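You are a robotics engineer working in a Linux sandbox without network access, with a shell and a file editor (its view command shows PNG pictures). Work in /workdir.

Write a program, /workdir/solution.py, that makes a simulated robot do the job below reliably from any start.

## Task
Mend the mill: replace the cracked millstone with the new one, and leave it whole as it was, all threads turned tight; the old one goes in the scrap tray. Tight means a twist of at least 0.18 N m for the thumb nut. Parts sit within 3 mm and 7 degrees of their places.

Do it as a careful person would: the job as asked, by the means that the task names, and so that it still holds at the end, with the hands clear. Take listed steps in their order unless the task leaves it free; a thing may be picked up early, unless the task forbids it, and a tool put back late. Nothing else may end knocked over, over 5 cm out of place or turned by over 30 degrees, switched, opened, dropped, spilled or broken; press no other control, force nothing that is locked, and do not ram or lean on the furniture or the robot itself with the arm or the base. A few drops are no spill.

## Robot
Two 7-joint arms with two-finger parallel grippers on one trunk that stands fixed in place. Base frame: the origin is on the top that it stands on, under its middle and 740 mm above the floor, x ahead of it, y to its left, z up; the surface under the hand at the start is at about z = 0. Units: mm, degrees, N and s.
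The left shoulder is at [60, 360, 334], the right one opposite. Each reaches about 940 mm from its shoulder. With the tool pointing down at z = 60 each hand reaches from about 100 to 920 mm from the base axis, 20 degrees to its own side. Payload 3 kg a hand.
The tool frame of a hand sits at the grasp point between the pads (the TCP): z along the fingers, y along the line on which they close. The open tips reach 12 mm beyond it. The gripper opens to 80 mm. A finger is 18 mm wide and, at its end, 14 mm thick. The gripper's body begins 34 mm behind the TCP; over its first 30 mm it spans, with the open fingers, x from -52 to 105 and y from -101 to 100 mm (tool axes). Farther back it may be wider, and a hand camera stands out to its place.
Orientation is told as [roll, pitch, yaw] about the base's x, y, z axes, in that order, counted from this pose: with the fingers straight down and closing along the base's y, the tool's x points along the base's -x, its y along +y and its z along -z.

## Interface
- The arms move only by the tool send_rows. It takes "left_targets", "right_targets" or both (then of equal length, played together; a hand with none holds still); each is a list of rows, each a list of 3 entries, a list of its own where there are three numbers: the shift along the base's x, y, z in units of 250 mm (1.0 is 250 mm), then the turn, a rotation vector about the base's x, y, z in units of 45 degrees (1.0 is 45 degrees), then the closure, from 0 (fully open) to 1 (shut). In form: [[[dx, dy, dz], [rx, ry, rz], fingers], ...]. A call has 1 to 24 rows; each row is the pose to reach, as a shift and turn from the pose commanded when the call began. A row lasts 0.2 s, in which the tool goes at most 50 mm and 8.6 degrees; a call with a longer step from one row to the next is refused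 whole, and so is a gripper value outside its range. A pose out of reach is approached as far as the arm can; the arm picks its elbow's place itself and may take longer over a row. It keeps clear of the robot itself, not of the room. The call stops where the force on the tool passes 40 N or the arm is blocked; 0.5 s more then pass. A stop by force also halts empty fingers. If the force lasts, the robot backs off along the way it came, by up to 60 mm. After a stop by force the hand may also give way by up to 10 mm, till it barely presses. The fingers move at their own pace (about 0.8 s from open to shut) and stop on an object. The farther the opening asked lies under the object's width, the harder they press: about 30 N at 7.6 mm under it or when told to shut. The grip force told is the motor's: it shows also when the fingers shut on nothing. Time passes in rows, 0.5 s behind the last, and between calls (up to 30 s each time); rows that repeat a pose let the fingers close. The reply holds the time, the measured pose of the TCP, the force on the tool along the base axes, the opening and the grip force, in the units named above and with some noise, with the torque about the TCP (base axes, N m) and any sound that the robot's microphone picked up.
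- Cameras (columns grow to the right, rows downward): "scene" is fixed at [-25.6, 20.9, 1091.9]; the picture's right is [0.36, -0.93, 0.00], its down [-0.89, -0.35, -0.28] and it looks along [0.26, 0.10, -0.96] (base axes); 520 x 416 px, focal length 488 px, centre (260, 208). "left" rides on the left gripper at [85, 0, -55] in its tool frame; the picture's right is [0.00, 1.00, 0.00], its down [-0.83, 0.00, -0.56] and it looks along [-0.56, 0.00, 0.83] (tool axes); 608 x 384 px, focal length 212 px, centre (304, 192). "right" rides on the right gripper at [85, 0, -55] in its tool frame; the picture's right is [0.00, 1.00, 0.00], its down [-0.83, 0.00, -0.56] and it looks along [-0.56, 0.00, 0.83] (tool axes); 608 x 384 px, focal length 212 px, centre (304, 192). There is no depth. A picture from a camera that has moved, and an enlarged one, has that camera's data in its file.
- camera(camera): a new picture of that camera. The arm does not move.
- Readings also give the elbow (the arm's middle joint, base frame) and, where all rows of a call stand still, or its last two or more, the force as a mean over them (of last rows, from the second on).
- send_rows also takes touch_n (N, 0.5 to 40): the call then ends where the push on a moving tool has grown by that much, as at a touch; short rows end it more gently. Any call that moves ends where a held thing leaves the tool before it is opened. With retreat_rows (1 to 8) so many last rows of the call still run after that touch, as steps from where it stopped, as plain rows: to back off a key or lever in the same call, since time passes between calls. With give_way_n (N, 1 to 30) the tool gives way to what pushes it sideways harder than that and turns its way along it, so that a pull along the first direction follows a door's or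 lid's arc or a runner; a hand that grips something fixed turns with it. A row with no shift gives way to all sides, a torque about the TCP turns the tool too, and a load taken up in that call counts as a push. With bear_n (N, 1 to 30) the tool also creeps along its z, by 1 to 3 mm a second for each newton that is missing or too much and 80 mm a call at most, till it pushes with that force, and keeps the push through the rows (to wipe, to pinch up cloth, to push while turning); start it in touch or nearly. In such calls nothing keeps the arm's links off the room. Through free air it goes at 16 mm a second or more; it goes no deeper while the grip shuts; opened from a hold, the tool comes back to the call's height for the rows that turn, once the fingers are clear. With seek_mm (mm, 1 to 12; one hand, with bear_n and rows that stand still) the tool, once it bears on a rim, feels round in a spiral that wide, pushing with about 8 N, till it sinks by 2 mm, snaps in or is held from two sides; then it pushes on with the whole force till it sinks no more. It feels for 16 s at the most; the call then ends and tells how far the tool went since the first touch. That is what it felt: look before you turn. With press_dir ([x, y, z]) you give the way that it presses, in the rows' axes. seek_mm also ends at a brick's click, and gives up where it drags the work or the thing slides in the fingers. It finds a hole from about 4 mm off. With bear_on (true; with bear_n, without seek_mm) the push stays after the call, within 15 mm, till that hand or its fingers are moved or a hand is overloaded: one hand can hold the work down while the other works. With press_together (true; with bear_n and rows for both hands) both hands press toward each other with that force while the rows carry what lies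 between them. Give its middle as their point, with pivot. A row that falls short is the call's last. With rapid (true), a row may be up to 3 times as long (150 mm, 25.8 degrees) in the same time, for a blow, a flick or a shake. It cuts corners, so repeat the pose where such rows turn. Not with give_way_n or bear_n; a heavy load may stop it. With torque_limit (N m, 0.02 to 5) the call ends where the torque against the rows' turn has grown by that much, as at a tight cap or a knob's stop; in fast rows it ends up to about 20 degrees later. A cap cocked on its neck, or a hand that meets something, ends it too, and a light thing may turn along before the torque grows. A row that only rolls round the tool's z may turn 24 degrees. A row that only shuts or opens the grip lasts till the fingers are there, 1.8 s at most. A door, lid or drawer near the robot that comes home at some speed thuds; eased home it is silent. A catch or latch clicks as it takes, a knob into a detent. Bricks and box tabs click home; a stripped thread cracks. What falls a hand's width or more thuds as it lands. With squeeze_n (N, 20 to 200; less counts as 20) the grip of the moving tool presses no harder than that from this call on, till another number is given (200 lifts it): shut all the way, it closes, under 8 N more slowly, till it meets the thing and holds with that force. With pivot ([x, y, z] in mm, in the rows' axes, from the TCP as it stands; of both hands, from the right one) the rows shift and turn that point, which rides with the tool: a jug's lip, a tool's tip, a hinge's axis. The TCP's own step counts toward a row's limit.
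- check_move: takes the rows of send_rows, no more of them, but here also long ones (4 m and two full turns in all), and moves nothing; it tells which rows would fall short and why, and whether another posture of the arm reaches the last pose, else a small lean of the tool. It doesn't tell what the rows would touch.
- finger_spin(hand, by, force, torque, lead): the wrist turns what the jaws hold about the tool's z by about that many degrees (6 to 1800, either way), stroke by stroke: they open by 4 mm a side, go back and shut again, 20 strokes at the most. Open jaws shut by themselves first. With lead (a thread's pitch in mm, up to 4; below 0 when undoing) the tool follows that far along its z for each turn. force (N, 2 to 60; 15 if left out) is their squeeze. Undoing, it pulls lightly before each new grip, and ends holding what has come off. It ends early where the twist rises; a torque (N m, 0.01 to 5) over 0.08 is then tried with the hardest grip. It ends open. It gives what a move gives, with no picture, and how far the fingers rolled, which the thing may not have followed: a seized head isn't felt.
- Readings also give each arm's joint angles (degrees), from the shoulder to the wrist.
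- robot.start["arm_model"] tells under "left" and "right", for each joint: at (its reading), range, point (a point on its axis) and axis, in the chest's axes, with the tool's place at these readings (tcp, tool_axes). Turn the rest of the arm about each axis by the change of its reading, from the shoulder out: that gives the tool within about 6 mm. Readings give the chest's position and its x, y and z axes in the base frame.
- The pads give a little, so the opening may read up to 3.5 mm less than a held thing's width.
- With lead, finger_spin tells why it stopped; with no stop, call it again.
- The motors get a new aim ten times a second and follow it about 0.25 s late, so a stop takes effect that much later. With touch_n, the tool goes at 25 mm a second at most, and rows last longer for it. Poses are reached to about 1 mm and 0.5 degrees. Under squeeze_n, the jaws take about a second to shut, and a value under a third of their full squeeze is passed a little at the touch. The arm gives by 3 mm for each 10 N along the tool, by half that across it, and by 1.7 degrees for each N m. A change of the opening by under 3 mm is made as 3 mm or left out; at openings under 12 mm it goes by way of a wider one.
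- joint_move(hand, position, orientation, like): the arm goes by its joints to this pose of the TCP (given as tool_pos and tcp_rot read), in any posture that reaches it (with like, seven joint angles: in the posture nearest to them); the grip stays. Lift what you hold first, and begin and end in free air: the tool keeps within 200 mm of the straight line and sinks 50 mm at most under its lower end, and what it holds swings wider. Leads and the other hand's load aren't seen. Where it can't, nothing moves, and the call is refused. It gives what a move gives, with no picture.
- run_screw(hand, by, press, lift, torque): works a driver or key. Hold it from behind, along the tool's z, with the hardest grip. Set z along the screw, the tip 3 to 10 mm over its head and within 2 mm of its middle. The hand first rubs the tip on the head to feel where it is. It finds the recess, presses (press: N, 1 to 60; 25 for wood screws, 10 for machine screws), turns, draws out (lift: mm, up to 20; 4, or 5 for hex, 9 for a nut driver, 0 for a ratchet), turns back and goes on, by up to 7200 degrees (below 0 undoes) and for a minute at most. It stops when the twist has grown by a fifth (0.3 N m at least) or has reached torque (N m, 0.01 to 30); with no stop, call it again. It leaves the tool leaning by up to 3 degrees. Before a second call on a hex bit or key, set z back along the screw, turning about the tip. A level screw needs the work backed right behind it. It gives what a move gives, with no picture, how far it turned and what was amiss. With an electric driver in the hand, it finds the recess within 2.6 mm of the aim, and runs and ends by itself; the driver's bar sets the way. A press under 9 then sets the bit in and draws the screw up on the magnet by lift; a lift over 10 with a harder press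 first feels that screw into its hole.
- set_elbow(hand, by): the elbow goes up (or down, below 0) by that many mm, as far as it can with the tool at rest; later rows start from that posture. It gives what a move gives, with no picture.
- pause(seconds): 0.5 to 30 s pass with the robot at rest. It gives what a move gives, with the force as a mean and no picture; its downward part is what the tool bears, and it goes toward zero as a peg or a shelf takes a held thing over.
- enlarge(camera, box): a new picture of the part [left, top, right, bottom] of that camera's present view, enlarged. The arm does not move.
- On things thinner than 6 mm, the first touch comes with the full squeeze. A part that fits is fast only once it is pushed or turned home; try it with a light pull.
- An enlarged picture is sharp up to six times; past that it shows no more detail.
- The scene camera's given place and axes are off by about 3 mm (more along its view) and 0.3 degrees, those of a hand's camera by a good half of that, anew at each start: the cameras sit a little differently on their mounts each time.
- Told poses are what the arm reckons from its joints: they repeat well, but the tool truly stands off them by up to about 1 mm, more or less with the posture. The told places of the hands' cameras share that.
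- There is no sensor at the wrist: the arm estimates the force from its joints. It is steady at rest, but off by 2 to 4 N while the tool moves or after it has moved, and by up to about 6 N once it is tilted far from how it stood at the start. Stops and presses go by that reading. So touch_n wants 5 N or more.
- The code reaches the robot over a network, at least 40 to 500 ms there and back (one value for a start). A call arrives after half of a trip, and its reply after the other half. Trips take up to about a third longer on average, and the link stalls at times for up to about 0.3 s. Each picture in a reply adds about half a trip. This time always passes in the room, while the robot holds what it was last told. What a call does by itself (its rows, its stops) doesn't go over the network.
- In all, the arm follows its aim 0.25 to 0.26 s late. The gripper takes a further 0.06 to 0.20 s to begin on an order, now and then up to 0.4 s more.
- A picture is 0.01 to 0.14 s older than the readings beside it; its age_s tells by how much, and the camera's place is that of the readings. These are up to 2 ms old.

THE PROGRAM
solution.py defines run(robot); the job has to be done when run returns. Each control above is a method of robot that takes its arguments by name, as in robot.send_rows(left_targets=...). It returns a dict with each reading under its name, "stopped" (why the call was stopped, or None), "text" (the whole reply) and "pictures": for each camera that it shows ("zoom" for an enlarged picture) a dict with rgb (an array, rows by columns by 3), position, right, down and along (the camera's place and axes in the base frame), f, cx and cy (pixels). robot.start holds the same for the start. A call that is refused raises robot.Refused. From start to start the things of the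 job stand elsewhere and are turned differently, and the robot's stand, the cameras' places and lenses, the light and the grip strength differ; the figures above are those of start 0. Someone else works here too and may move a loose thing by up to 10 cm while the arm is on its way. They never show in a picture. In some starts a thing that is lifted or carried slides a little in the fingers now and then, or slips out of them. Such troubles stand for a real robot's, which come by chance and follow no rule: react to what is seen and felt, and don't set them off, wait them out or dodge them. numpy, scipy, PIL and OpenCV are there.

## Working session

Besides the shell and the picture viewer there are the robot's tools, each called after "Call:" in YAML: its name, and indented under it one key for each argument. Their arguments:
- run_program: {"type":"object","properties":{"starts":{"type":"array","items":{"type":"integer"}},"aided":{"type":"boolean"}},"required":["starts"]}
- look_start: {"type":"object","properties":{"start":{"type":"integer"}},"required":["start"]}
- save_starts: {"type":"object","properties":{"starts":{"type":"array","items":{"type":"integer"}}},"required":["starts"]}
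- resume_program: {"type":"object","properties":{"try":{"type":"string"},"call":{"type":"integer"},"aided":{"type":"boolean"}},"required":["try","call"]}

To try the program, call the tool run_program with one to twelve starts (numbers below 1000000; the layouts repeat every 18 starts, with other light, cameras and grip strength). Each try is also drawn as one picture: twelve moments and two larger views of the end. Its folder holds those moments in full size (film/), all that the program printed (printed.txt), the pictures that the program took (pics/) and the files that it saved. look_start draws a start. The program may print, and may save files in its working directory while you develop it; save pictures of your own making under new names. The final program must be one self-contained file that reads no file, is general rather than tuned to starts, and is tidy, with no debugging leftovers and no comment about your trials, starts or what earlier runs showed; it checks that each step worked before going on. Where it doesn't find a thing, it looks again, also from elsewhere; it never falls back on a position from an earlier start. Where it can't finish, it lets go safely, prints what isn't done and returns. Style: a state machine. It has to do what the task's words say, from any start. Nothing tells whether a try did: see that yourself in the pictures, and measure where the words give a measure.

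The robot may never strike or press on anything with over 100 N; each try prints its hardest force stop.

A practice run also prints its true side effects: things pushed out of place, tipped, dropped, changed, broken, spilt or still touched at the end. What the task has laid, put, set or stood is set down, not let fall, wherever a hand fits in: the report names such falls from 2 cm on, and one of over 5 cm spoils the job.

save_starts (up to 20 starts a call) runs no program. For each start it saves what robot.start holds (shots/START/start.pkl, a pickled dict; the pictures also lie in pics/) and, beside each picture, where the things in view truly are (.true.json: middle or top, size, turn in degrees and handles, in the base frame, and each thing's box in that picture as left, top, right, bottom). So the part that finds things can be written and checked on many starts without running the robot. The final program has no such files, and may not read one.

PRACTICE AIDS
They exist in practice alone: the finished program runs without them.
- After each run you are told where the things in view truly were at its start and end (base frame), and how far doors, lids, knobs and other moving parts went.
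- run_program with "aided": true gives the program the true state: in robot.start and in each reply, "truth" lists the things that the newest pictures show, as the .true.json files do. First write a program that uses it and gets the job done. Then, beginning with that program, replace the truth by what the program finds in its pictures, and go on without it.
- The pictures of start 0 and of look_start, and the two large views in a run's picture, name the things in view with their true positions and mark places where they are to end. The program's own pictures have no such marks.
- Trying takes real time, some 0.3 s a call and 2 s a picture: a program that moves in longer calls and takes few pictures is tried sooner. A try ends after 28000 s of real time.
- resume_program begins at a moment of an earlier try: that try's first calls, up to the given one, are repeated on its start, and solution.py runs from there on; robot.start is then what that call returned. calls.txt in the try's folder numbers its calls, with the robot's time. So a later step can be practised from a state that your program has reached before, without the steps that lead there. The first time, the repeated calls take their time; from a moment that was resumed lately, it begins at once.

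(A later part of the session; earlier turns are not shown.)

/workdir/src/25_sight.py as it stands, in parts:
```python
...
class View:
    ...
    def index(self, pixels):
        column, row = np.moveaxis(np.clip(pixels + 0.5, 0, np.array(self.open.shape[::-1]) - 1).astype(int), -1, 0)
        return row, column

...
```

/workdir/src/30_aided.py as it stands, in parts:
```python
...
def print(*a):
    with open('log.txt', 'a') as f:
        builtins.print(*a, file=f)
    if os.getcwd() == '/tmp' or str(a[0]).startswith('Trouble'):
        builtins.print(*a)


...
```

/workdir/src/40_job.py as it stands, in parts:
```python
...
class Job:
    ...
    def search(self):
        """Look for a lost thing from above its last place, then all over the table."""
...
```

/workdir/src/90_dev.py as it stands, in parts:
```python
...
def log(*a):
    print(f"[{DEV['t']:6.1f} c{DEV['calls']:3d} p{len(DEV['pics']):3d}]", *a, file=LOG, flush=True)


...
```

Call:
run_program:
  starts: [27,31,38,40,41,43,44,47,48,51,52,53]
  aided: true

```text
start 27: the program ran to its end; ended at 650 s after 356 calls; force stops 1, the hardest at 40 N; side effects: none; picture: runs/021_start27/film.png
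truly, at the start (base frame, mm): new millstone middle [279.0, 247.0, 8.0], turned 121.0 degrees; runner stone middle [360.0, 0.0, 107.0], turned -90.0 degrees; mill crank middle [360.0, -39.0, 142.0], turned -90.0 degrees; thumb nut middle [360.0, 0.0, 145.0], turned -90.0 degrees; cracked millstone middle [360.0, 0.0, 72.0], turned -90.0 degrees; scrap tray top [358.0, -335.0, 4.0], turned -118.0 degrees; leaflet middle [547.0, 363.0, 133.0], turned -108.0 degrees
truly, at the end (base frame, mm): new millstone middle [360.0, 0.0, 72.0], turned 92.0 degrees; runner stone middle [360.0, 0.0, 106.0], turned 0.0 degrees; mill crank middle [359.0, -39.0, 142.0], turned -92.0 degrees; thumb nut middle [360.0, 0.0, 145.0], turned -81.0 degrees; cracked millstone middle [353.0, -334.0, 12.0], turned 128.0 degrees; scrap tray top [358.0, -335.0, 4.0], turned -118.0 degrees; scrap tray middle [358.0, -335.0, 15.0], turned -118.0 degrees
done True t=650 pics 83 ['149:set_aside:the crank slipped out of the fingers', '192:lift:the cracked millstone slipped out of the fingers', '303:fit:the right hand did not get through: it fell short', '445:fit:the crank does not go home']

start 31: the program ran to its end; ended at 488 s after 264 calls; force stops 0; side effects: none; picture: runs/021_start31/film.png
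truly, at the start (base frame, mm): new millstone middle [279.0, 191.0, 8.0], turned -56.0 degrees; runner stone middle [255.0, 28.0, 107.0], turned -135.0 degrees; mill crank middle [227.0, 1.0, 142.0], turned -135.0 degrees; thumb nut middle [255.0, 28.0, 145.0], turned -135.0 degrees; cracked millstone middle [255.0, 28.0, 72.0], turned -135.0 degrees; scrap tray top [101.0, -99.0, 4.0], turned -107.0 degrees; leaflet middle [596.0, 25.0, 133.0], turned -149.0 degrees
truly, at the end (base frame, mm): new millstone middle [255.0, 29.0, 72.0], turned -45.0 degrees; runner stone middle [254.0, 28.0, 106.0], turned -135.0 degrees; mill crank middle [226.0, 1.0, 142.0], turned -136.0 degrees; thumb nut middle [255.0, 28.0, 145.0], turned -112.0 degrees; cracked millstone middle [100.0, -99.0, 12.0], turned 89.0 degrees; scrap tray top [101.0, -99.0, 4.0], turned -107.0 degrees; scrap tray middle [101.0, -99.0, 15.0], turned -107.0 degrees; poppy seed mill middle [246.0, 37.0, 75.0], turned -135.0 degrees
done True t=487 pics 56 ['166:lift:the crank slipped out of the fingers']

start 38: the program ran to its end; ended at 509 s after 394 calls; force stops 0; side effects: none; picture: runs/021_start38/film.png
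truly, at the start (base frame, mm): new millstone middle [349.0, 362.0, 8.0], turned -109.0 degrees; runner stone middle [310.0, 150.0, 107.0], turned -90.0 degrees; mill crank middle [310.0, 111.0, 142.0], turned -90.0 degrees; thumb nut middle [310.0, 150.0, 145.0], turned -90.0 degrees; cracked millstone middle [310.0, 150.0, 72.0], turned -90.0 degrees; scrap tray top [156.0, -96.0, 4.0], turned -104.0 degrees; leaflet middle [576.0, 378.0, 133.0], turned -79.0 degrees
truly, at the end (base frame, mm): new millstone middle [310.0, 150.0, 72.0], turned -90.0 degrees; runner stone middle [680.0, 75.0, 29.0], turned 31.0 degrees; mill crank middle [397.0, -37.0, 22.0], turned -86.0 degrees; thumb nut middle [144.0, 115.0, 11.0], turned -101.0 degrees; cracked millstone middle [154.0, -96.0, 12.0], turned -164.0 degrees; scrap tray top [156.0, -96.0, 4.0], turned -104.0 degrees; scrap tray middle [156.0, -96.0, 15.0], turned -104.0 degrees
Not done: the runner stone is not on the mill; the crank is not on the mill; the thumb nut is not on the mill; the nut is not tight.  Last trouble: there is no clear way to the next step.
done False t=509 pics 194 ['242:lift:the runner stone slipped out of the fingers', '260:lift:the runner stone slipped out of the fingers', '290:fit:the runner stone slipped out of the fingers', '472:approach:there is no clear way to the next step', '483:approach:there is no clear way to the next step', '485:approach:there is no clear way to the next step']

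start 40: the program ran to its end; ended at 502 s after 261 calls; force stops 0; side effects: none; picture: runs/021_start40/film.png
truly, at the start (base frame, mm): new millstone middle [289.0, 137.0, 8.0], turned -145.0 degrees; runner stone middle [360.0, 0.0, 107.0], turned -90.0 degrees; mill crank middle [360.0, -39.0, 142.0], turned -90.0 degrees; thumb nut middle [360.0, 0.0, 145.0], turned -90.0 degrees; cracked millstone middle [360.0, 0.0, 72.0], turned -90.0 degrees; scrap tray top [437.0, -177.0, 4.0], turned -108.0 degrees; leaflet middle [492.0, 354.0, 133.0], turned -78.0 degrees; scrap tray middle [437.0, -177.0, 15.0], turned -108.0 degrees
truly, at the end (base frame, mm): new millstone middle [360.0, 0.0, 72.0], turned 179.0 degrees; runner stone middle [360.0, 0.0, 106.0], turned -90.0 degrees; mill crank middle [359.0, -39.0, 142.0], turned -91.0 degrees; thumb nut middle [360.0, 0.0, 145.0], turned -74.0 degrees; cracked millstone middle [432.0, -180.0, 12.0], turned 123.0 degrees; scrap tray top [437.0, -177.0, 4.0], turned -108.0 degrees; scrap tray middle [437.0, -177.0, 15.0], turned -108.0 degrees; poppy seed mill middle [348.0, 0.0, 75.0], turned -90.0 degrees
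done True t=501 pics 62 ['198:set_aside:the runner stone slipped out of the fingers', '279:lift:the runner stone slipped out of the fingers']

start 41: the program ran to its end; ended at 686 s after 357 calls; force stops 0; side effects: none; picture: runs/021_start41/film.png
truly, at the start (base frame, mm): new millstone middle [291.0, 219.0, 8.0], turned -80.0 degrees; runner stone middle [360.0, 0.0, 107.0], turned -90.0 degrees; mill crank middle [360.0, -39.0, 142.0], turned -90.0 degrees; thumb nut middle [360.0, 0.0, 145.0], turned -90.0 degrees; cracked millstone middle [360.0, 0.0, 72.0], turned -90.0 degrees; scrap tray top [375.0, -234.0, 4.0], turned -72.0 degrees; leaflet middle [570.0, 282.0, 133.0], turned -93.0 degrees; poppy seed mill middle [348.0, 0.0, 75.0], turned -90.0 degrees; scrap tray middle [375.0, -234.0, 15.0], turned -72.0 degrees
truly, at the end (base frame, mm): new millstone middle [360.0, 0.0, 72.0], turned -92.0 degrees; runner stone middle [360.0, 0.0, 106.0], turned 0.0 degrees; mill crank middle [360.0, -38.0, 142.0], turned -91.0 degrees; thumb nut middle [360.0, 0.0, 145.0], turned -71.0 degrees; cracked millstone middle [372.0, -237.0, 12.0], turned -122.0 degrees; scrap tray top [375.0, -234.0, 4.0], turned -72.0 degrees; scrap tray middle [375.0, -234.0, 15.0], turned -72.0 degrees; poppy seed mill middle [348.0, 0.0, 75.0], turned -90.0 degrees
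done True t=685 pics 85 ['303:fit:the right hand did not get through: it fell short', '424:fit:the crank does not go home']

start 43: the program ran to its end; ended at 496 s after 238 calls; force stops 0; side effects: none; picture: runs/021_start43/film.png
truly, at the start (base frame, mm): new millstone middle [381.0, 185.0, 8.0], turned -22.0 degrees; runner stone middle [310.0, 50.0, 107.0], turned -90.0 degrees; mill crank middle [310.0, 11.0, 142.0], turned -90.0 degrees; thumb nut middle [310.0, 50.0, 145.0], turned -90.0 degrees; cracked millstone middle [310.0, 50.0, 72.0], turned -90.0 degrees; scrap tray top [268.0, -128.0, 4.0], turned -116.0 degrees; leaflet middle [574.0, 289.0, 133.0], turned -93.0 degrees
truly, at the end (base frame, mm): new millstone middle [310.0, 50.0, 72.0], turned -1.0 degrees; runner stone middle [310.0, 50.0, 106.0], turned -90.0 degrees; mill crank middle [310.0, 11.0, 142.0], turned -91.0 degrees; thumb nut middle [310.0, 50.0, 145.0], turned -106.0 degrees; cracked millstone middle [267.0, -130.0, 12.0], turned -177.0 degrees; scrap tray top [268.0, -128.0, 4.0], turned -116.0 degrees; scrap tray middle [268.0, -128.0, 15.0], turned -116.0 degrees; poppy seed mill middle [298.0, 50.0, 75.0], turned -90.0 degrees
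done True t=494 pics 46 []

start 44: the program ran to its end; ended at 287 s after 250 calls; force stops 0; side effects: mill runner is still touched; picture: runs/021_start44/film.png
truly, at the start (base frame, mm): new millstone middle [158.0, 193.0, 8.0], turned 56.0 degrees; runner stone middle [260.0, 200.0, 107.0], turned -90.0 degrees; mill crank middle [260.0, 161.0, 142.0], turned -90.0 degrees; thumb nut middle [260.0, 200.0, 145.0], turned -90.0 degrees; cracked millstone middle [260.0, 200.0, 72.0], turned -90.0 degrees; scrap tray top [353.0, -88.0, 4.0], turned -77.0 degrees; leaflet middle [471.0, 583.0, 133.0], turned -95.0 degrees; scrap tray middle [353.0, -88.0, 15.0], turned -77.0 degrees; poppy seed mill middle [248.0, 200.0, 75.0], turned -90.0 degrees
truly, at the end (base frame, mm): new millstone middle [158.0, 193.0, 8.0], turned 56.0 degrees; runner stone middle [519.0, 12.0, 74.0], turned -80.0 degrees; mill crank middle [182.0, 14.0, 22.0], turned -80.0 degrees; thumb nut middle [375.0, 73.0, 11.0], turned -72.0 degrees; cracked millstone middle [260.0, 200.0, 72.0], turned -90.0 degrees; scrap tray top [353.0, -88.0, 4.0], turned -77.0 degrees; scrap tray middle [353.0, -88.0, 15.0], turned -77.0 degrees; poppy seed mill middle [248.0, 200.0, 75.0], turned -90.0 degrees
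Not done: the new millstone is not on the mill; the runner stone is not on the mill; the crank is not on the mill; the thumb nut is not on the mill; the nut is not tight; the cracked millstone is not in the tray.  Last trouble: the new millstone met something on its way down.
done False t=286 pics 26 ['172:set_aside:the new millstone met something on its way down', '179:set_aside:the new millstone met something on its way down', '186:set_aside:the new millstone met something on its way down', '192:set_aside:the new millstone met something on its way down', '200:set_aside:the new millstone met something on its way down', '206:set_aside:the new millstone met something on its way down']

start 47: the program ran to its end; ended at 299 s after 385 calls; force stops 1, the hardest at 48 N; side effects: mill runner is still touched; picture: runs/021_start47/film.png
truly, at the start (base frame, mm): new millstone middle [184.0, 103.0, 8.0], turned -18.0 degrees; runner stone middle [219.0, -7.0, 107.0], turned -135.0 degrees; mill crank middle [192.0, -35.0, 142.0], turned -135.0 degrees; thumb nut middle [219.0, -7.0, 145.0], turned -135.0 degrees; cracked millstone middle [219.0, -7.0, 72.0], turned -135.0 degrees; scrap tray top [118.0, -210.0, 4.0], turned -108.0 degrees; leaflet middle [605.0, 151.0, 133.0], turned -136.0 degrees; scrap tray middle [118.0, -210.0, 15.0], turned -108.0 degrees; poppy seed mill middle [211.0, 2.0, 75.0], turned -135.0 degrees
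truly, at the end (base frame, mm): new millstone middle [183.0, 101.0, 8.0], turned -17.0 degrees; runner stone middle [8.0, 145.0, 75.0], turned -168.0 degrees; mill crank middle [369.0, -111.0, 22.0], turned -143.0 degrees; thumb nut middle [263.0, 127.0, 11.0], turned -89.0 degrees; cracked millstone middle [219.0, -7.0, 72.0], turned -135.0 degrees; scrap tray top [118.0, -210.0, 4.0], turned -108.0 degrees; poppy seed mill middle [211.0, 2.0, 75.0], turned -135.0 degrees; scrap tray middle [118.0, -210.0, 15.0], turned -108.0 degrees
Not done: the new millstone is not on the mill; the runner stone is not on the mill; the crank is not on the mill; the thumb nut is not on the mill; the nut is not tight; the cracked millstone is not in the tray.  Last trouble: the new millstone met something on its way down.
done False t=299 pics 25 ['169:set_aside:the new millstone met something on its way down', '174:set_aside:the right hand did not get through: it fell short', '174:recover:the right hand did not get through: it fell short', '182:set_aside:the new millstone met something on its way down', '190:set_aside:the new millstone met something on its way down', '197:set_aside:the right hand did not get through: stopped in row 2 (right hand): the force on the tool passed its limit at 48 N (the readings are from after the stop); the commanded pose is now the measured one']

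start 48: the program ran to its end; ended at 433 s after 263 calls; force stops 0; side effects: none; picture: runs/021_start48/film.png
truly, at the start (base frame, mm): new millstone middle [206.0, 210.0, 8.0], turned -46.0 degrees; runner stone middle [310.0, 50.0, 107.0], turned -90.0 degrees; mill crank middle [310.0, 11.0, 142.0], turned -90.0 degrees; thumb nut middle [310.0, 50.0, 145.0], turned -90.0 degrees; cracked millstone middle [310.0, 50.0, 72.0], turned -90.0 degrees; scrap tray top [361.0, -248.0, 4.0], turned -99.0 degrees; leaflet middle [560.0, 278.0, 133.0], turned -102.0 degrees; scrap tray middle [361.0, -248.0, 15.0], turned -99.0 degrees
truly, at the end (base frame, mm): new millstone middle [310.0, 50.0, 72.0], turned -1.0 degrees; runner stone middle [310.0, 50.0, 107.0], turned -90.0 degrees; mill crank middle [310.0, 10.0, 140.0], turned -90.0 degrees; thumb nut middle [471.0, -49.0, 15.0], turned -50.0 degrees; cracked millstone middle [359.0, -249.0, 12.0], turned 170.0 degrees; scrap tray top [361.0, -248.0, 4.0], turned -99.0 degrees; poppy seed mill middle [298.0, 50.0, 75.0], turned -90.0 degrees
Not done: the thumb nut is not on the mill; the nut is not tight.  Last trouble: there is no clear way to the next step.
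done False t=433 pics 77 ['348:lift:the thumb nut slipped out of the fingers', '370:approach:there is no clear way to the next step', '396:approach:there is no clear way to the next step', '399:approach:there is no clear way to the next step', '402:approach:there is no clear way to the next step', '405:approach:there is no clear way to the next step']

start 51: the program ran to its end; ended at 260 s after 160 calls; force stops 0; side effects: none; picture: runs/021_start51/film.png
truly, at the start (base frame, mm): new millstone middle [218.0, 188.0, 8.0], turned -90.0 degrees; runner stone middle [310.0, 150.0, 107.0], turned -90.0 degrees; mill crank middle [310.0, 111.0, 142.0], turned -90.0 degrees; thumb nut middle [310.0, 150.0, 145.0], turned -90.0 degrees; cracked millstone middle [310.0, 150.0, 72.0], turned -90.0 degrees; scrap tray top [194.0, -96.0, 4.0], turned -127.0 degrees; leaflet middle [440.0, 484.0, 133.0], turned -105.0 degrees; poppy seed mill middle [298.0, 150.0, 75.0], turned -90.0 degrees
truly, at the end (base frame, mm): new millstone middle [218.0, 188.0, 8.0], turned -90.0 degrees; runner stone middle [476.0, 114.0, 27.0], turned -86.0 degrees; mill crank middle [397.0, -37.0, 22.0], turned -87.0 degrees; thumb nut middle [145.0, 114.0, 11.0], turned -102.0 degrees; cracked millstone middle [210.0, -83.0, 12.0], turned -81.0 degrees; scrap tray top [194.0, -96.0, 4.0], turned -127.0 degrees; scrap tray middle [194.0, -96.0, 15.0], turned -127.0 degrees
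Not done: the new millstone is not on the mill; the runner stone is not on the mill; the crank is not on the mill; the thumb nut is not on the mill; the nut is not tight.  Last trouble: there is no clear way to the next step.
done False t=260 pics 26 ['222:approach:there is no clear way to the next step', '227:approach:there is no clear way to the next step', '229:approach:there is no clear way to the next step', '232:approach:there is no clear way to the next step', '234:approach:there is no clear way to the next step', '236:approach:there is no clear way to the next step']

start 52: the program ran to its end; ended at 435 s after 271 calls; force stops 0; side effects: none; picture: runs/021_start52/film.png
truly, at the start (base frame, mm): new millstone middle [347.0, 50.0, 8.0], turned -95.0 degrees; runner stone middle [310.0, 150.0, 107.0], turned -90.0 degrees; mill crank middle [310.0, 111.0, 142.0], turned -90.0 degrees; thumb nut middle [310.0, 150.0, 145.0], turned -90.0 degrees; cracked millstone middle [310.0, 150.0, 72.0], turned -90.0 degrees; scrap tray top [201.0, -86.0, 4.0], turned -92.0 degrees; leaflet middle [545.0, 448.0, 133.0], turned -94.0 degrees; poppy seed mill middle [298.0, 150.0, 75.0], turned -90.0 degrees
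truly, at the end (base frame, mm): new millstone middle [310.0, 150.0, 72.0], turned -1.0 degrees; runner stone middle [310.0, 150.0, 106.0], turned -90.0 degrees; mill crank middle [310.0, 111.0, 142.0], turned -90.0 degrees; thumb nut middle [310.0, 150.0, 145.0], turned -123.0 degrees; cracked millstone middle [201.0, -87.0, 12.0], turned -153.0 degrees; scrap tray top [201.0, -86.0, 4.0], turned -92.0 degrees; scrap tray middle [201.0, -86.0, 15.0], turned -92.0 degrees
done True t=434 pics 59 ['199:lift:the new millstone slipped out of the fingers']

start 53: the program ran to its end; ended at 420 s after 254 calls; force stops 0; side effects: none; picture: runs/021_start53/film.png
truly, at the start (base frame, mm): new millstone middle [259.0, 240.0, 8.0], turned 120.0 degrees; runner stone middle [360.0, 100.0, 107.0], turned -90.0 degrees; mill crank middle [360.0, 61.0, 142.0], turned -90.0 degrees; thumb nut middle [360.0, 100.0, 145.0], turned -90.0 degrees; cracked millstone middle [360.0, 100.0, 72.0], turned -90.0 degrees; scrap tray top [259.0, -133.0, 4.0], turned -104.0 degrees; leaflet middle [509.0, 436.0, 133.0], turned -82.0 degrees; poppy seed mill middle [348.0, 100.0, 75.0], turned -90.0 degrees
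truly, at the end (base frame, mm): new millstone middle [360.0, 100.0, 72.0], turned 85.0 degrees; runner stone middle [360.0, 100.0, 106.0], turned -90.0 degrees; mill crank middle [359.0, 61.0, 142.0], turned -91.0 degrees; thumb nut middle [359.0, 100.0, 145.0], turned -108.0 degrees; cracked millstone middle [255.0, -133.0, 12.0], turned -155.0 degrees; scrap tray top [259.0, -133.0, 4.0], turned -104.0 degrees; scrap tray middle [259.0, -133.0, 15.0], turned -104.0 degrees; poppy seed mill middle [347.0, 100.0, 75.0], turned -93.0 degrees
done True t=420 pics 52 []
```

```bash
cd /workdir; cat > dev/lg.sh <<'EOF'
#!/bin/sh
# usage: lg.sh run t0 t1 [grep -v pattern]
awk -v a=$2 -v b=$3 '{t=substr($0,2,6)+0; if (t>=a && t<=b) print}' /workdir/runs/$1/log.txt | grep -v -E "${4:-^$}" | sed -e 's/  */ /g' -e 's/truetilt/tt/' -e 's/stop send_rows stopped in//' -e 's/(right hand): //' -e 's/the force on the tool changed by as much as was asked; the commanded pose now l\?/touch/' -e 's/; the commanded pose is now t[a-z ]*//' -e 's/ [0-9.]*s$//' -e 's/\. / /g' -e 's/-0 /0 /g' -e 's/ 0 0 \]/]/g' -e 's/ millstone//' -e 's/runner stone/runner/' -e 's/thumb nut/nut/' | cut -c1-170
EOF
chmod +x dev/lg.sh; dev/lg.sh 021_start38 236 300 ; echo; dev/lg.sh 021_start38 300 490 "check|sweep" | head -50
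```

```text
[ 238.0 c148 p 30] check runner 0.61 [464.4 80.1 0 272.4 0 2.3] ERR [-0.6 0.1 -0.5] yaw 0.7 tt 0
[ 238.0 c148 p 30] LIFT runner fitting
[ 241.6 c150 p 30]  row 7 the held thing left the tool[464.8 80.2 110.8] 0.0
[ 241.6 c150 p 30] TROUBLE the runner slipped out of the fingers
[ 241.6 c150 p 30] RECOVER runner fitting
[ 243.9 c152 p 30] SEARCH runner 
[ 246.9 c154 p 30] travel of 198 cost -2 [473.5 119.1 250 77.4 34 0 ]
[ 246.9 c155 p 31] sweep runner [0.6, 0.28, 0.21, 0.12, 0.0] [464.8 76.6 0 0 0 -5.5] ERR [-0.2 -0.4 -0.5] yaw -3.5 tt 0
[ 246.9 c156 p 32] check runner 0.66 [464.8 76.6 0 0 0 0.3] ERR [-0.2 -0.4 -0.5] yaw 2.3 tt 0
[ 246.9 c156 p 32] hunt runner 0.66 [464.8 76.6 0 0 0 0.3] ERR [-0.2 -0.4 -0.5] yaw 2.3 tt 0
[ 246.9 c156 p 32] APPROACH runner 
[ 253.0 c158 p 32] travel of 8 cost 5 [464.8 76.6 54 180.3]
[ 253.0 c159 p 33] check runner 0.70 [465.1 76.6 0 0 0 -3 ] ERR [ 0.1 -0.4 -0.5] yaw -1.0 tt 0
[ 256.4 c162 p 34] check runner 0.59 [465 76.9 0 -3 0 1 ] ERR [0 -0.1 -0.5] yaw 0.0 tt 0
[ 256.4 c162 p 34] LIFT runner fitting
[ 259.9 c164 p 34]  row 6 the held thing left the tool[464.4 75.8 106.2] 0.0
[ 259.9 c164 p 34] TROUBLE the runner slipped out of the fingers
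[ 259.9 c164 p 34] RECOVER runner fitting
[ 262.2 c166 p 34] SEARCH runner 
[ 265.2 c168 p 34] travel of 198 cost -2 [425.5 84.7 250 167.1 34 0 ]
[ 265.2 c169 p 35] sweep runner [0.61, 0.28, 0.07, 0.0, 0.0] [466.6 80.1 0 0 0 -3.7] ERR [-0.4 0.1 -0.5] yaw 2.3 tt 0
[ 265.2 c170 p 36] check runner 0.66 [466.6 80.1 0 0 0 -4.9] ERR [-0.4 0.1 -0.5] yaw 1.1 tt 0
[ 265.2 c170 p 36] hunt runner 0.66 [466.6 80.1 0 0 0 -4.9] ERR [-0.4 0.1 -0.5] yaw 1.1 tt 0
[ 265.2 c170 p 36] APPROACH runner 
[ 272.9 c172 p 36] travel of 8 cost 49 [466.6 80.1 54 -4.9]
[ 272.9 c173 p 37] check runner 0.71 [466.6 80.1 0 0 0 -6.3] ERR [-0.4 0.1 -0.5] yaw -0.3 tt 0
[ 276.3 c176 p 38] check runner 0.63 [466.5 80.1 0 -6.3 0 -0.6] ERR [-0.5 0.1 -0.5] yaw -1.0 tt 0
[ 276.3 c176 p 38] LIFT runner fitting
[ 280.1 c179 p 39] in_fingers runner 0.57 [ 0 0 54 0 0 14.] -> [-0.5 -0.4 60.8 0.2 0.1 14 ] ERR [0.7 0.8 0.3] yaw 0.6 tt 0
[ 280.1 c179 p 39] FIT runner fitting
[ 289.9 c182 p 39]  row 18 the held thing left the tool[316.2 147.6 240 ] 0.0
[ 289.9 c182 p 39] TROUBLE the runner slipped out of the fingers
[ 289.9 c182 p 39] RECOVER runner fitting
[ 292.5 c184 p 39] SEARCH runner 
[ 296.1 c186 p 39] travel of 198 cost -1 [282.7 125.4 250 213.2 34 0 ]
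[ 296.1 c187 p 40] sweep runner [0.28, 0.21, 0.2, 0.13, 0.0] [171.5 -62.3 26.2 0 0 15.8] ERR [-508.5 -137.3 23.7] yaw -15.2 tt 90
[ 296.1 c188 p 41] check runner 0.15 [170.9 -61.9 26.4 0 0 27.9] ERR [-509.1 -136.9 23.9] yaw -3.1 tt 90
[ 296.1 c189 p 42] check runner 0.09 [309.9 150 57.7 0 0 1.7] ERR [-370.1 75 55.2] yaw -29.3 tt 90
[ 296.1 c190 p 43] check runner 0.14 [194.7 -59.9 28.2 0 0 -56.7] ERR [-485.3 -134.9 25.7] yaw 2.3 tt 90
[ 296.1 c190 p 43] sweep runner [0.46, 0.43, 0.41, 0.33, 0.28] [173.9 -62.1 61.8 238.8 144.3 -5.1] ERR [-506.1 -137.1 59.3] yaw 22.7 tt 90
[ 296.1 c191 p 44] check runner 0.45 [179.6 -62.3 60 241.7 142.8 -29.7] ERR [-500.4 -137.3 57.5] yaw 1.0 tt 90
[ 296.1 c191 p 44] hunt runner 0.45 [179.6 -62.3 60 241.7 142.8 -29.7] ERR [-500.4 -137.3 57.5] yaw 1.0 tt 90
[ 296.1 c191 p 44] APPROACH runner 

[ 310.5 c193 p 44] travel of 24 cost 328 [176.9 -67.3 56.1 61.7 5 0 ]
[ 310.5 c202 p 53] hunt runner 0.39 [165.2 -99.9 68.8 154.6 167.4 13.9] ERR [-514.8 -174.9 66.3] yaw -42.5 tt 90
[ 310.5 c203 p 54] APPROACH runner 
[ 322.6 c205 p 54] travel of 24 cost 336 [ 165 -101.3 62.1 -25.5 50 0 ]
[ 322.6 c215 p 64] hunt runner 0.34 [167.7 -95.5 60.9 182.4 162.9 -51.8] ERR [-512.3 -170.5 58.4] yaw 9.6 tt 90
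[ 322.6 c225 p 74] hunt runner 0.31 [169.5 -95 72.3 185.3 164.7 2.1] ERR [-510.5 -170 69.8] yaw -23.6 tt 90
[ 322.6 c226 p 75] APPROACH runner 
[ 344.0 c228 p 75] travel of 18 cost 303 [169.9 -94.8 66.5 4.5 50 0 ]
[ 344.0 c236 p 83] hunt runner 0.27 [155.1 -88.4 69.5 264.4 171.9 68 ] ERR [-524.9 -163.4 67 ] yaw 31.5 tt 90
[ 344.0 c244 p 91] hunt runner 0.29 [149.8 -91.8 62.5 28.1 147.3 35.6] ERR [-530.2 -166.8 60 ] yaw 32.7 tt 90
[ 344.0 c245 p 92] APPROACH runner 
[ 362.5 c247 p 92] travel of 24 cost 220 [157.3 -87.9 56.2 27.8 50 0 ]
[ 362.5 c256 p101] hunt runner 0.29 [ 157.8 -103.4 73.6 120.6 170.7 32.8] ERR [-522.2 -178.4 71.1] yaw 32.4 tt 90
[ 362.5 c257 p102] APPROACH runner 
[ 375.0 c259 p102] travel of 24 cost 296 [ 155.4 -100.3 68.6 111.4 35 0 ]
[ 375.0 c268 p111] hunt runner 0.30 [160 -98.3 71.4 162.9 174 45.3] ERR [-520 -173.3 68.9] yaw -2.8 tt 90
[ 375.0 c277 p120] hunt runner 0.31 [159.8 -98.1 70 161.1 174.3 24.9] ERR [-520.2 -173.1 67.5] yaw -25.0 tt 90
[ 375.0 c277 p120] APPROACH runner 
[ 396.1 c279 p120] travel of 24 cost 318 [161.7 -98.8 62.6 -18.9 50 0 ]
[ 396.1 c288 p129] hunt runner 0.29 [150 -88.6 68.1 300.8 171.2 1.6] ERR [-530 -163.6 65.6] yaw 1.5 tt 90
[ 396.1 c299 p140] hunt runner 0.28 [147.1 -88.4 71.2 309.1 170 26.4] ERR [-532.9 -163.4 68.7] yaw 34.5 tt 90
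[ 396.1 c300 p141] APPROACH runner 
[ 420.8 c303 p141] travel of 24 cost 341 [151.6 -90.9 65 126.8 -25 0 ]
[ 420.8 c306 p144] hunt runner 0.50 [ 175 -102.1 67.3 153.8 153.7 20.9] ERR [-505 -177.1 64.8] yaw -36.3 tt 90
[ 420.8 c307 p145] APPROACH runner 
[ 430.2 c309 p145] travel of 24 cost 365 [ 174.2 -101.9 62 -26.2 50 0 ]
[ 430.2 c318 p154] hunt runner 0.36 [171 -95.3 70.6 181 161.8 3.9] ERR [-509 -170.3 68.1] yaw -26.1 tt 90
[ 430.2 c319 p155] APPROACH runner 
[ 441.2 c321 p155] travel of 18 cost 310 [171.7 -95.3 65.6 1.7 50 0 ]
[ 441.2 c329 p163] hunt runner 0.28 [150.2 -91.6 63.9 25.9 147.1 -23.6] ERR [-529.8 -166.6 61.4] yaw -28.7 tt 90
[ 441.2 c330 p164] APPROACH runner 
[ 451.8 c332 p164] travel of 24 cost 219 [157.8 -88 56.8 25.7 50 0 ]
[ 451.8 c341 p173] hunt runner 0.29 [ 136.1 -105.9 63.5 208.3 158.8 -10.1] ERR [-543.9 -180.9 61 ] yaw -12.8 tt 90
[ 451.8 c342 p174] APPROACH runner 
[ 462.3 c344 p174] travel of 12 cost 330 [ 136.2 -106.4 55.7 33.5 50 0 ]
[ 462.3 c352 p182] hunt runner 0.30 [ 131.4 -112.9 61.5 208 168 14.9] ERR [-548.6 -187.9 59 ] yaw 11.9 tt 90
[ 462.3 c353 p183] APPROACH runner 
[ 472.0 c355 p183] travel of 12 cost 325 [ 131.6 -112.1 54.3 28.1 50 0 ]
[ 472.0 c365 p193] hunt runner 0.30 [ 143.3 -123 73.2 318.6 156.8 18.5] ERR [-536.7 -198 70.7] yaw 36.1 tt 90
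[ 472.0 c366 p194] APPROACH runner 
[ 472.0 c366 p194] TROUBLE there is no clear way to the next step
[ 472.0 c366 p194] RECOVER runner 
[ 483.0 c368 p194] APPROACH runner 
[ 483.0 c368 p194] TROUBLE there is no clear way to the next step
[ 483.0 c368 p194] RECOVER runner 
[ 485.4 c370 p194] APPROACH runner 
[ 485.4 c370 p194] TROUBLE there is no clear way to the next step
[ 485.4 c370 p194] RECOVER runner 
[ 487.6 c372 p194] APPROACH runner 
[ 487.6 c372 p194] TROUBLE there is no clear way to the next step
```

View /workdir/runs/021_start38/film.png

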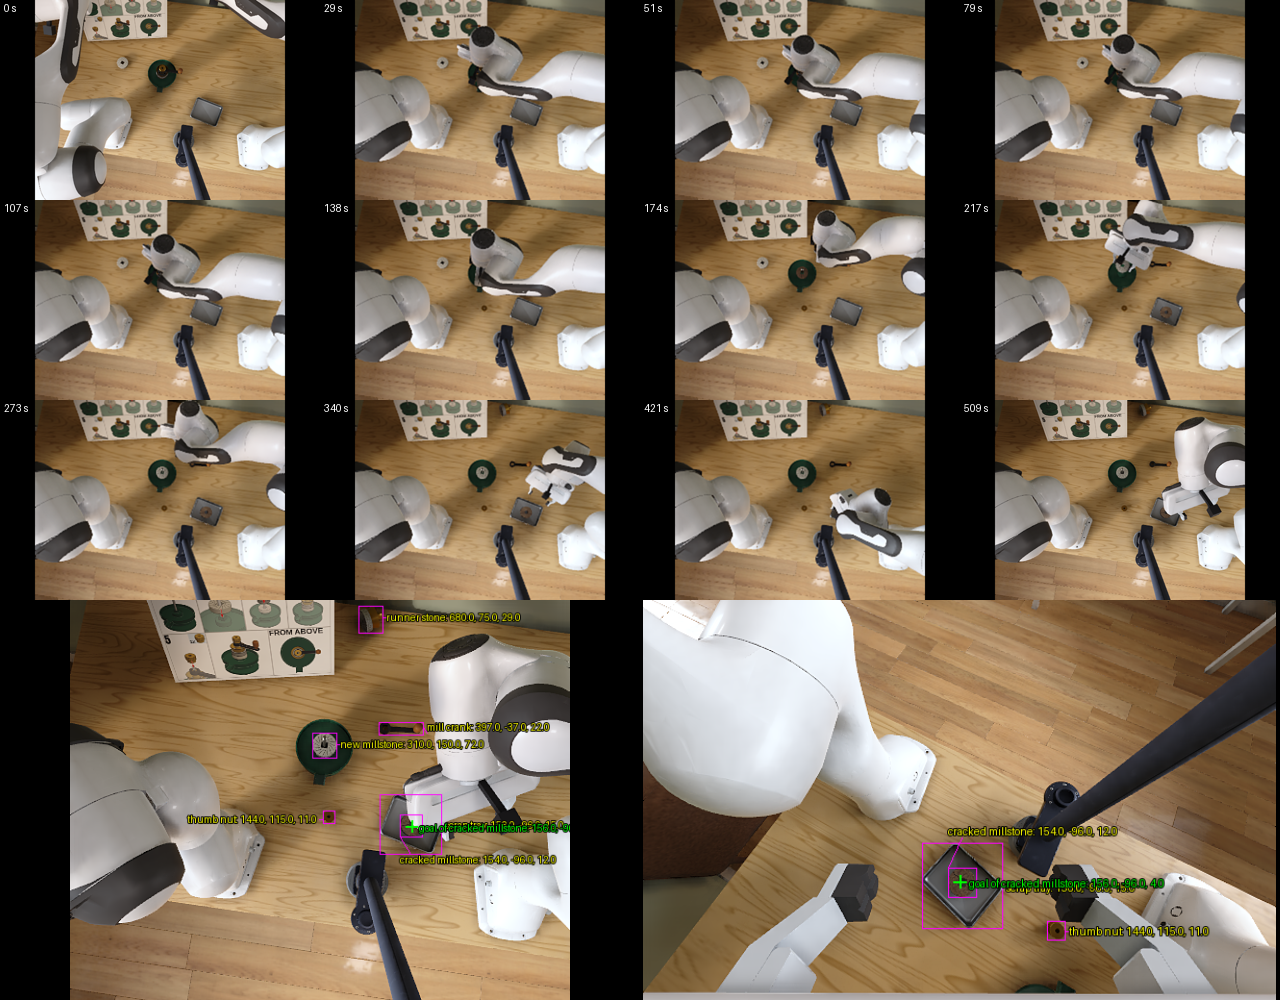

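```bash
cd /workdir && for d in runs/021_*; do echo == $d; grep -E "left the tool|in_fingers" $d/log.txt | python3 -c "
import sys,re
for l in sys.stdin:
    if 'left the tool' in l: print(l[:8],'SLIP',re.search(r'row \d+',l).group(0),l[l.rindex('['):].strip())
    else:
        m=re.findall(r'\[([^\]]*)\]',l); a,b=[[float(x) for x in s.split()] for s in m[1:3]]
        sc=float(re.search(r' (-?0\.\d\d) ',l[20:]).group(1))
        if abs(a[2]-b[2])>2.2 or abs(a[0]-b[0])>2.8 or abs(a[4]-b[4])>5 or sc<.35: print(l[:8],l.split()[l.split().index('in_fingers')+1],sc,a,b,l[l.index('ERR'):].strip()[:50])
"; done; echo; dev/lg.sh 021_start48 344 400 | cut -c1-150 | head -48
```

```text
== runs/021_start27
[ 149.1  SLIP row 10 [526.8 -36.5  79.6] 0.0
[ 191.6  SLIP row 11 [357.   -0.4 199.5] 24.1
[ 208.1  cracked 0.23 [3.1, 1.8, 16.0, 134.7, 51.9, 58.0] [4.3, 1.4, 25.5, 135.4, 51.4, 58.0] ERR [  0.2   2.2 -10.3] yaw 10.4 truetilt 17 0.2s
[ 290.6  crank 0.53 [-0.0, -0.0, 14.5, -180.0, -0.0, 30.0] [-2.3, 0.1, 16.8, 179.9, 2.2, 30.0] ERR [-1.9  1.5 -1.4] yaw -0.9 truetilt 0 0.1s
[ 346.2  crank 0.43 [0.3, 0.0, 15.7, -179.8, 4.5, 30.0] [1.1, -0.0, 15.2, 179.9, 11.0, 30.0] ERR [-1.9  3.3  5.4] yaw 0.1 truetilt 9 0.1s
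== runs/021_start31
[ 166.1  SLIP row 5 [255.1  27.8 181.3] 0.0
== runs/021_start38
[ 241.6  SLIP row 7 [464.8  80.2 110.8] 0.0
[ 259.9  SLIP row 6 [464.4  75.8 106.2] 0.0
[ 280.1  runner 0.57 [0.0, 0.0, 54.0, -0.0, 0.0, 14.0] [-0.5, -0.4, 60.8, 0.2, 0.1, 14.0] ERR [0.7 0.8 0.3] yaw 0.6 truetilt 0 0.2s
[ 289.9  SLIP row 18 [316.2 147.6 240. ] 0.0
== runs/021_start40
[ 198.0  SLIP row 13 [584.5  47.1 120.6] 0.0
[ 279.1  SLIP row 6 [586.2  45.6 100.7] 0.0
[ 341.5  crank 0.34 [-1.1, 0.0, 15.2, -179.2, 3.9, 30.0] [-4.2, -0.6, 19.2, -178.9, 8.2, 30.0] ERR [-0.6  5.3 -3.6] yaw 0.5 truetilt 0 0.2s
== runs/021_start41
[ 290.0  crank 0.57 [0.0, 0.0, 14.5, 180.0, 0.0, 30.0] [-2.4, 0.2, 16.9, -179.9, 1.6, 30.0] ERR [-1.1  2.5 -1.2] yaw 0.3 truetilt 0 0.1s
[ 394.7  crank 0.55 [0.8, 0.0, 14.0, -179.8, 5.3, 30.0] [1.5, 0.1, 11.5, 179.9, 10.8, 30.0] ERR [-0.5  3.7  2.9] yaw 0.5 truetilt 6 0.1s
[ 506.5  crank 0.5 [0.0, 0.0, 15.7, 179.7, 0.9, 30.0] [1.0, 0.1, 15.0, 179.7, 6.1, 30.0] ERR [-0.1  3.   1.4] yaw 0.5 truetilt 4 0.2s
[ 542.0  thumb 0.46 [-0.0, 0.0, 21.0, -90.0, -0.0, 30.0] [-3.0, 0.2, 23.0, -90.0, 2.1, 30.0] ERR [ 0.5  2.8 -1.4] yaw -0.0 truetilt 0 0.2s
== runs/021_start43
[ 222.2  cracked 0.66 [2.8, 0.0, 16.5, 179.0, 45.0, 58.0] [1.9, 0.1, 18.8, 179.7, 44.1, 58.0] ERR [-0.5  0.3 -2.2] yaw -0.0 truetilt 0 0.2s
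[ 349.2  thumb 0.55 [0.0, -0.0, 21.0, -162.1, 0.0, 30.0] [-3.0, -0.1, 22.2, -162.1, -1.4, 30.0] ERR [-0.1  0.9 -0.6] yaw -0.2 truetilt 0 0.2s
== runs/021_start44
[ 163.1  new 0.29 [2.8, -0.0, 16.6, 84.9, 44.6, 58.0] [2.3, -0.1, 16.5, 83.8, 45.3, 58.0] ERR [103.1   6.  182.5] yaw 27.9 truetilt 0 0.2s
== runs/021_start47
[ 162.6  new 0.25 [2.8, -0.0, 16.5, -163.1, 45.0, 58.0] [2.9, -0.2, 16.8, -162.7, 44.0, 58.0] ERR [  35.8 -109.6  179.7] yaw -14.7 truetilt 0 0.
== runs/021_start48
[ 165.8  crank 0.57 [0.0, 0.0, 14.5, 180.0, 0.0, 30.0] [-0.6, 0.5, 13.7, 178.6, 7.8, 30.0] ERR [0.8 4.1 4.4] yaw -0.1 truetilt 7 0.2s
[ 348.0  SLIP row 7 [449.5 -51.7  86.2] 0.0
== runs/021_start51
== runs/021_start52
[ 199.2  SLIP row 7 [349.7  45.6  82.9] 0.0
[ 233.3  new 0.57 [2.8, 0.0, 16.5, 40.7, 45.0, 58.0] [2.3, 0.6, 19.0, 39.0, 45.2, 58.0] ERR [ 2.3 -0.6 -2.4] yaw 0.4 truetilt 0 0.1s
[ 288.7  crank 0.43 [-1.4, 0.0, 15.2, 178.6, 0.9, 30.0] [-3.8, 0.7, 18.1, 178.8, 3.5, 30.0] ERR [ 1.1  4.4 -3.1] yaw 0.3 truetilt 0 0.2s
== runs/021_start53

[ 348.0 c193 p 45]  row 7 the held thing left the tool[449.5 -51.7 86.2] 0.0
[ 348.0 c193 p 45] TROUBLE the nut slipped out of the fingers
[ 348.0 c193 p 45] RECOVER nut fitting
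[ 350.8 c195 p 45] SEARCH nut 
[ 354.2 c197 p 45] travel of 198 cost -2 [443.7 -12.1 250 98.4 34 0 ]
[ 354.2 c198 p 46] sweep nut [0.33, 0.24, 0.16, 0.14, 0.0] [470.9 -50.9 0 0] ERR [-0.1 -1.9 -4 ] yaw 0.0 tt 64
[ 354.2 c199 p 47] check nut 0.26 [470.6 -49.6 0 0] ERR [-0.4 -0.6 -4 ] yaw 0.0 tt 64
[ 354.2 c200 p 48] check nut 0.19 [225.1 -26.1 0 0] ERR [-245.9 22.9 -4 ] yaw 0.0 tt 64
[ 354.2 c201 p 49] check nut 0.12 [ 411.2 -196.8 28.6 0] ERR [ -59.8 -147.8 24.6] yaw -0.0 tt 64
[ 354.2 c201 p 49] sweep nut [0.3, 0.25, 0.21, 0.07, 0.0] [300.9 14 141.5 60.4 94.2 0 ] ERR [-170.1 63 137.5] yaw 0.4 tt 64
[ 354.2 c202 p 50] check nut 0.29 [301.9 14.1 141.5 61.6 93.5 0 ] ERR [-169.1 63.1 137.5] yaw -0.4 tt 64
[ 354.2 c203 p 51] check nut 0.14 [470.2 -48.9 21.9 -16.7 178.8 0 ] ERR [-0.8 0.1 17.9] yaw 0.3 tt 64
[ 354.2 c204 p 52] check nut 0.18 [469.8 -44.5 13.8 130.8 95.9 0 ] ERR [-1.2 4.5 9.8] yaw -0.2 tt 64
[ 354.2 c204 p 52] sweep nut [0.36, 0.29, 0.27, 0.27, 0.23] [295.7 86.3 73.3 135.4 159 0 ] ERR [-175.3 135.3 69.3] yaw 0.4 tt 64
[ 354.2 c205 p 53] check nut 0.29 [296.3 86.6 73.4 150.5 160.3 0 ] ERR [-174.7 135.6 69.4] yaw -0.5 tt 64
[ 354.2 c206 p 54] check nut 0.13 [240.5 -25.1 26.4 173.2 150 0 ] ERR [-230.5 23.9 22.4] yaw 0.2 tt 64
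[ 354.2 c207 p 55] check nut 0.21 [223.9 -24.5 4.1 -9.9 28.3 0 ] ERR [-247.1 24.5 0.1] yaw 0.1 tt 64
[ 354.2 c207 p 55] hunt nut 0.29 [301.9 14.1 141.5 61.6 93.5 0 ] ERR [-169.1 63.1 137.5] yaw -0.4 tt 64
[ 354.2 c207 p 55] APPROACH nut 
[ 370.5 c209 p 55] travel of 24 cost 93 [311.4 31.7 143.1 61.6 50 0 ]
[ 370.5 c210 p 56] check nut 0.06 [297.5 21.6 142.2 41.3 93.2 0 ] ERR [-173.5 70.6 138.2] yaw 0.3 tt 64
[ 370.5 c211 p 57] sweep nut [0.24, 0.22, 0.14, 0.14, 0.12] [310 48.1 143.4 0] ERR [-161 97.1 139.4] yaw 0.0 tt 64
[ 370.5 c212 p 58] check nut 0.21 [308.5 46.5 151.3 0] ERR [-162.5 95.5 147.3] yaw 0.0 tt 64
[ 370.5 c213 p 59] check nut 0.17 [321.3 -82 0 0] ERR [-149.7 -33 -4 ] yaw -0.0 tt 64
[ 370.5 c213 p 59] sweep nut [0.25, 0.22, 0.17, 0.13, 0.07] [310.3 47.6 152.9 2.6 180.7 0 ] ERR [-160.7 96.6 148.9] yaw -0.4 tt 64
[ 370.5 c214 p 60] check nut 0.10 [310.3 47.9 151.3 -8.1 179.4 0 ] ERR [-160.7 96.9 147.3] yaw -0.1 tt 64
[ 370.5 c215 p 61] check nut 0.26 [277.7 69.9 61.7 160.9 79.5 0 ] ERR [-193.3 118.9 57.7] yaw -0.1 tt 64
[ 370.5 c216 p 62] check nut 0.18 [311.9 37.7 153.2 181.6 89.7 0 ] ERR [-159.1 86.7 149.2] yaw -0.4 tt 64
[ 370.5 c216 p 62] sweep nut [0.28, 0.28, 0.26, 0.25, 0.23] [310.1 49.1 137.5 262.5 19.6 0 ] ERR [-160.9 98.1 133.5] yaw 0.5 tt 64
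[ 370.5 c217 p 63] check nut 0.25 [310.5 49.2 138.1 259.8 23.8 0 ] ERR [-160.5 98.2 134.1] yaw -0.2 tt 64
[ 370.5 c218 p 64] check nut 0.18 [316.8 60.2 139.7 241.9 45.2 0 ] ERR [-154.2 109.2 135.7] yaw -0.1 tt 64
[ 370.5 c219 p 65] check nut 0.19 [310 49.1 155.9 262.9 155.5 0 ] ERR [-161 98.1 151.9] yaw -0.1 tt 64
[ 370.5 c219 p 65] hunt nut 0.26 [277.7 69.9 61.7 160.9 79.5 0 ] ERR [-193.3 118.9 57.7] yaw -0.1 tt 64
[ 370.5 c220 p 66] check nut 0.04 [298 22.3 142.2 42.9 88.8 0 ] ERR [-173 71.3 138.2] yaw -0.1 tt 64
[ 370.5 c221 p 67] sweep nut [0.24, 0.22, 0.16, 0.13, 0.13] [309.8 48.2 143.1 0] ERR [-161.2 97.2 139.1] yaw 0.0 tt 64
[ 370.5 c222 p 68] check nut 0.21 [308.4 46.5 151.2 0] ERR [-162.6 95.5 147.2] yaw 0.0 tt 64
[ 370.5 c223 p 69] check nut 0.17 [321.3 -82 0 0] ERR [-149.7 -33 -4 ] yaw -0.0 tt 64
[ 370.5 c224 p 70] check nut 0.15 [289.3 11.1 52.2 0] ERR [-181.7 60.1 48.2] yaw -0.0 tt 64
[ 370.5 c224 p 70] sweep nut [0.26, 0.23, 0.17, 0.11, 0.07] [310.2 47.6 153 7.5 181 0 ] ERR [-160.8 96.6 149 ] yaw -0.5 tt 64
[ 370.5 c225 p 71] check nut 0.11 [310.4 48.1 150.6 17.4 180.8 0 ] ERR [-160.6 97.1 146.6] yaw 0.4 tt 64
[ 370.5 c226 p 72] check nut 0.28 [278.4 72 62.5 160.2 78.5 0 ] ERR [-192.6 121 58.5] yaw 0.2 tt 64
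[ 370.5 c227 p 73] check nut 0.16 [317 33.3 157.4 158 89 0 ] ERR [-154 82.3 153.4] yaw 0.0 tt 64
[ 370.5 c227 p 73] sweep nut [0.29, 0.27, 0.26, 0.24, 0.23] [310.1 49 137.3 263.1 18.7 0 ] ERR [-160.9 98 133.3] yaw 0.1 tt 64
[ 370.5 c228 p 74] check nut 0.25 [310.5 49.3 138 260 23.7 0 ] ERR [-160.5 98.3 134 ] yaw -0.0 tt 64
[ 370.5 c229 p 75] check nut 0.19 [317.5 60.1 139.3 240.8 46 0 ] ERR [-153.5 109.1 135.3] yaw -0.2 tt 64
[ 370.5 c230 p 76] check nut 0.22 [310.4 49.5 152.6 245.4 158.7 0 ] ERR [-160.6 98.5 148.6] yaw 0.4 tt 64
[ 370.5 c230 p 76] hunt nut 0.28 [278.4 72 62.5 160.2 78.5 0 ] ERR [-192.6 121 58.5] yaw 0.2 tt 64
[ 370.5 c231 p 77] check nut 0.28 [278.4 72.1 62.2 160.3 78.4 0 ] ERR [-192.6 121.1 58.2] yaw 0.3 tt 64
```

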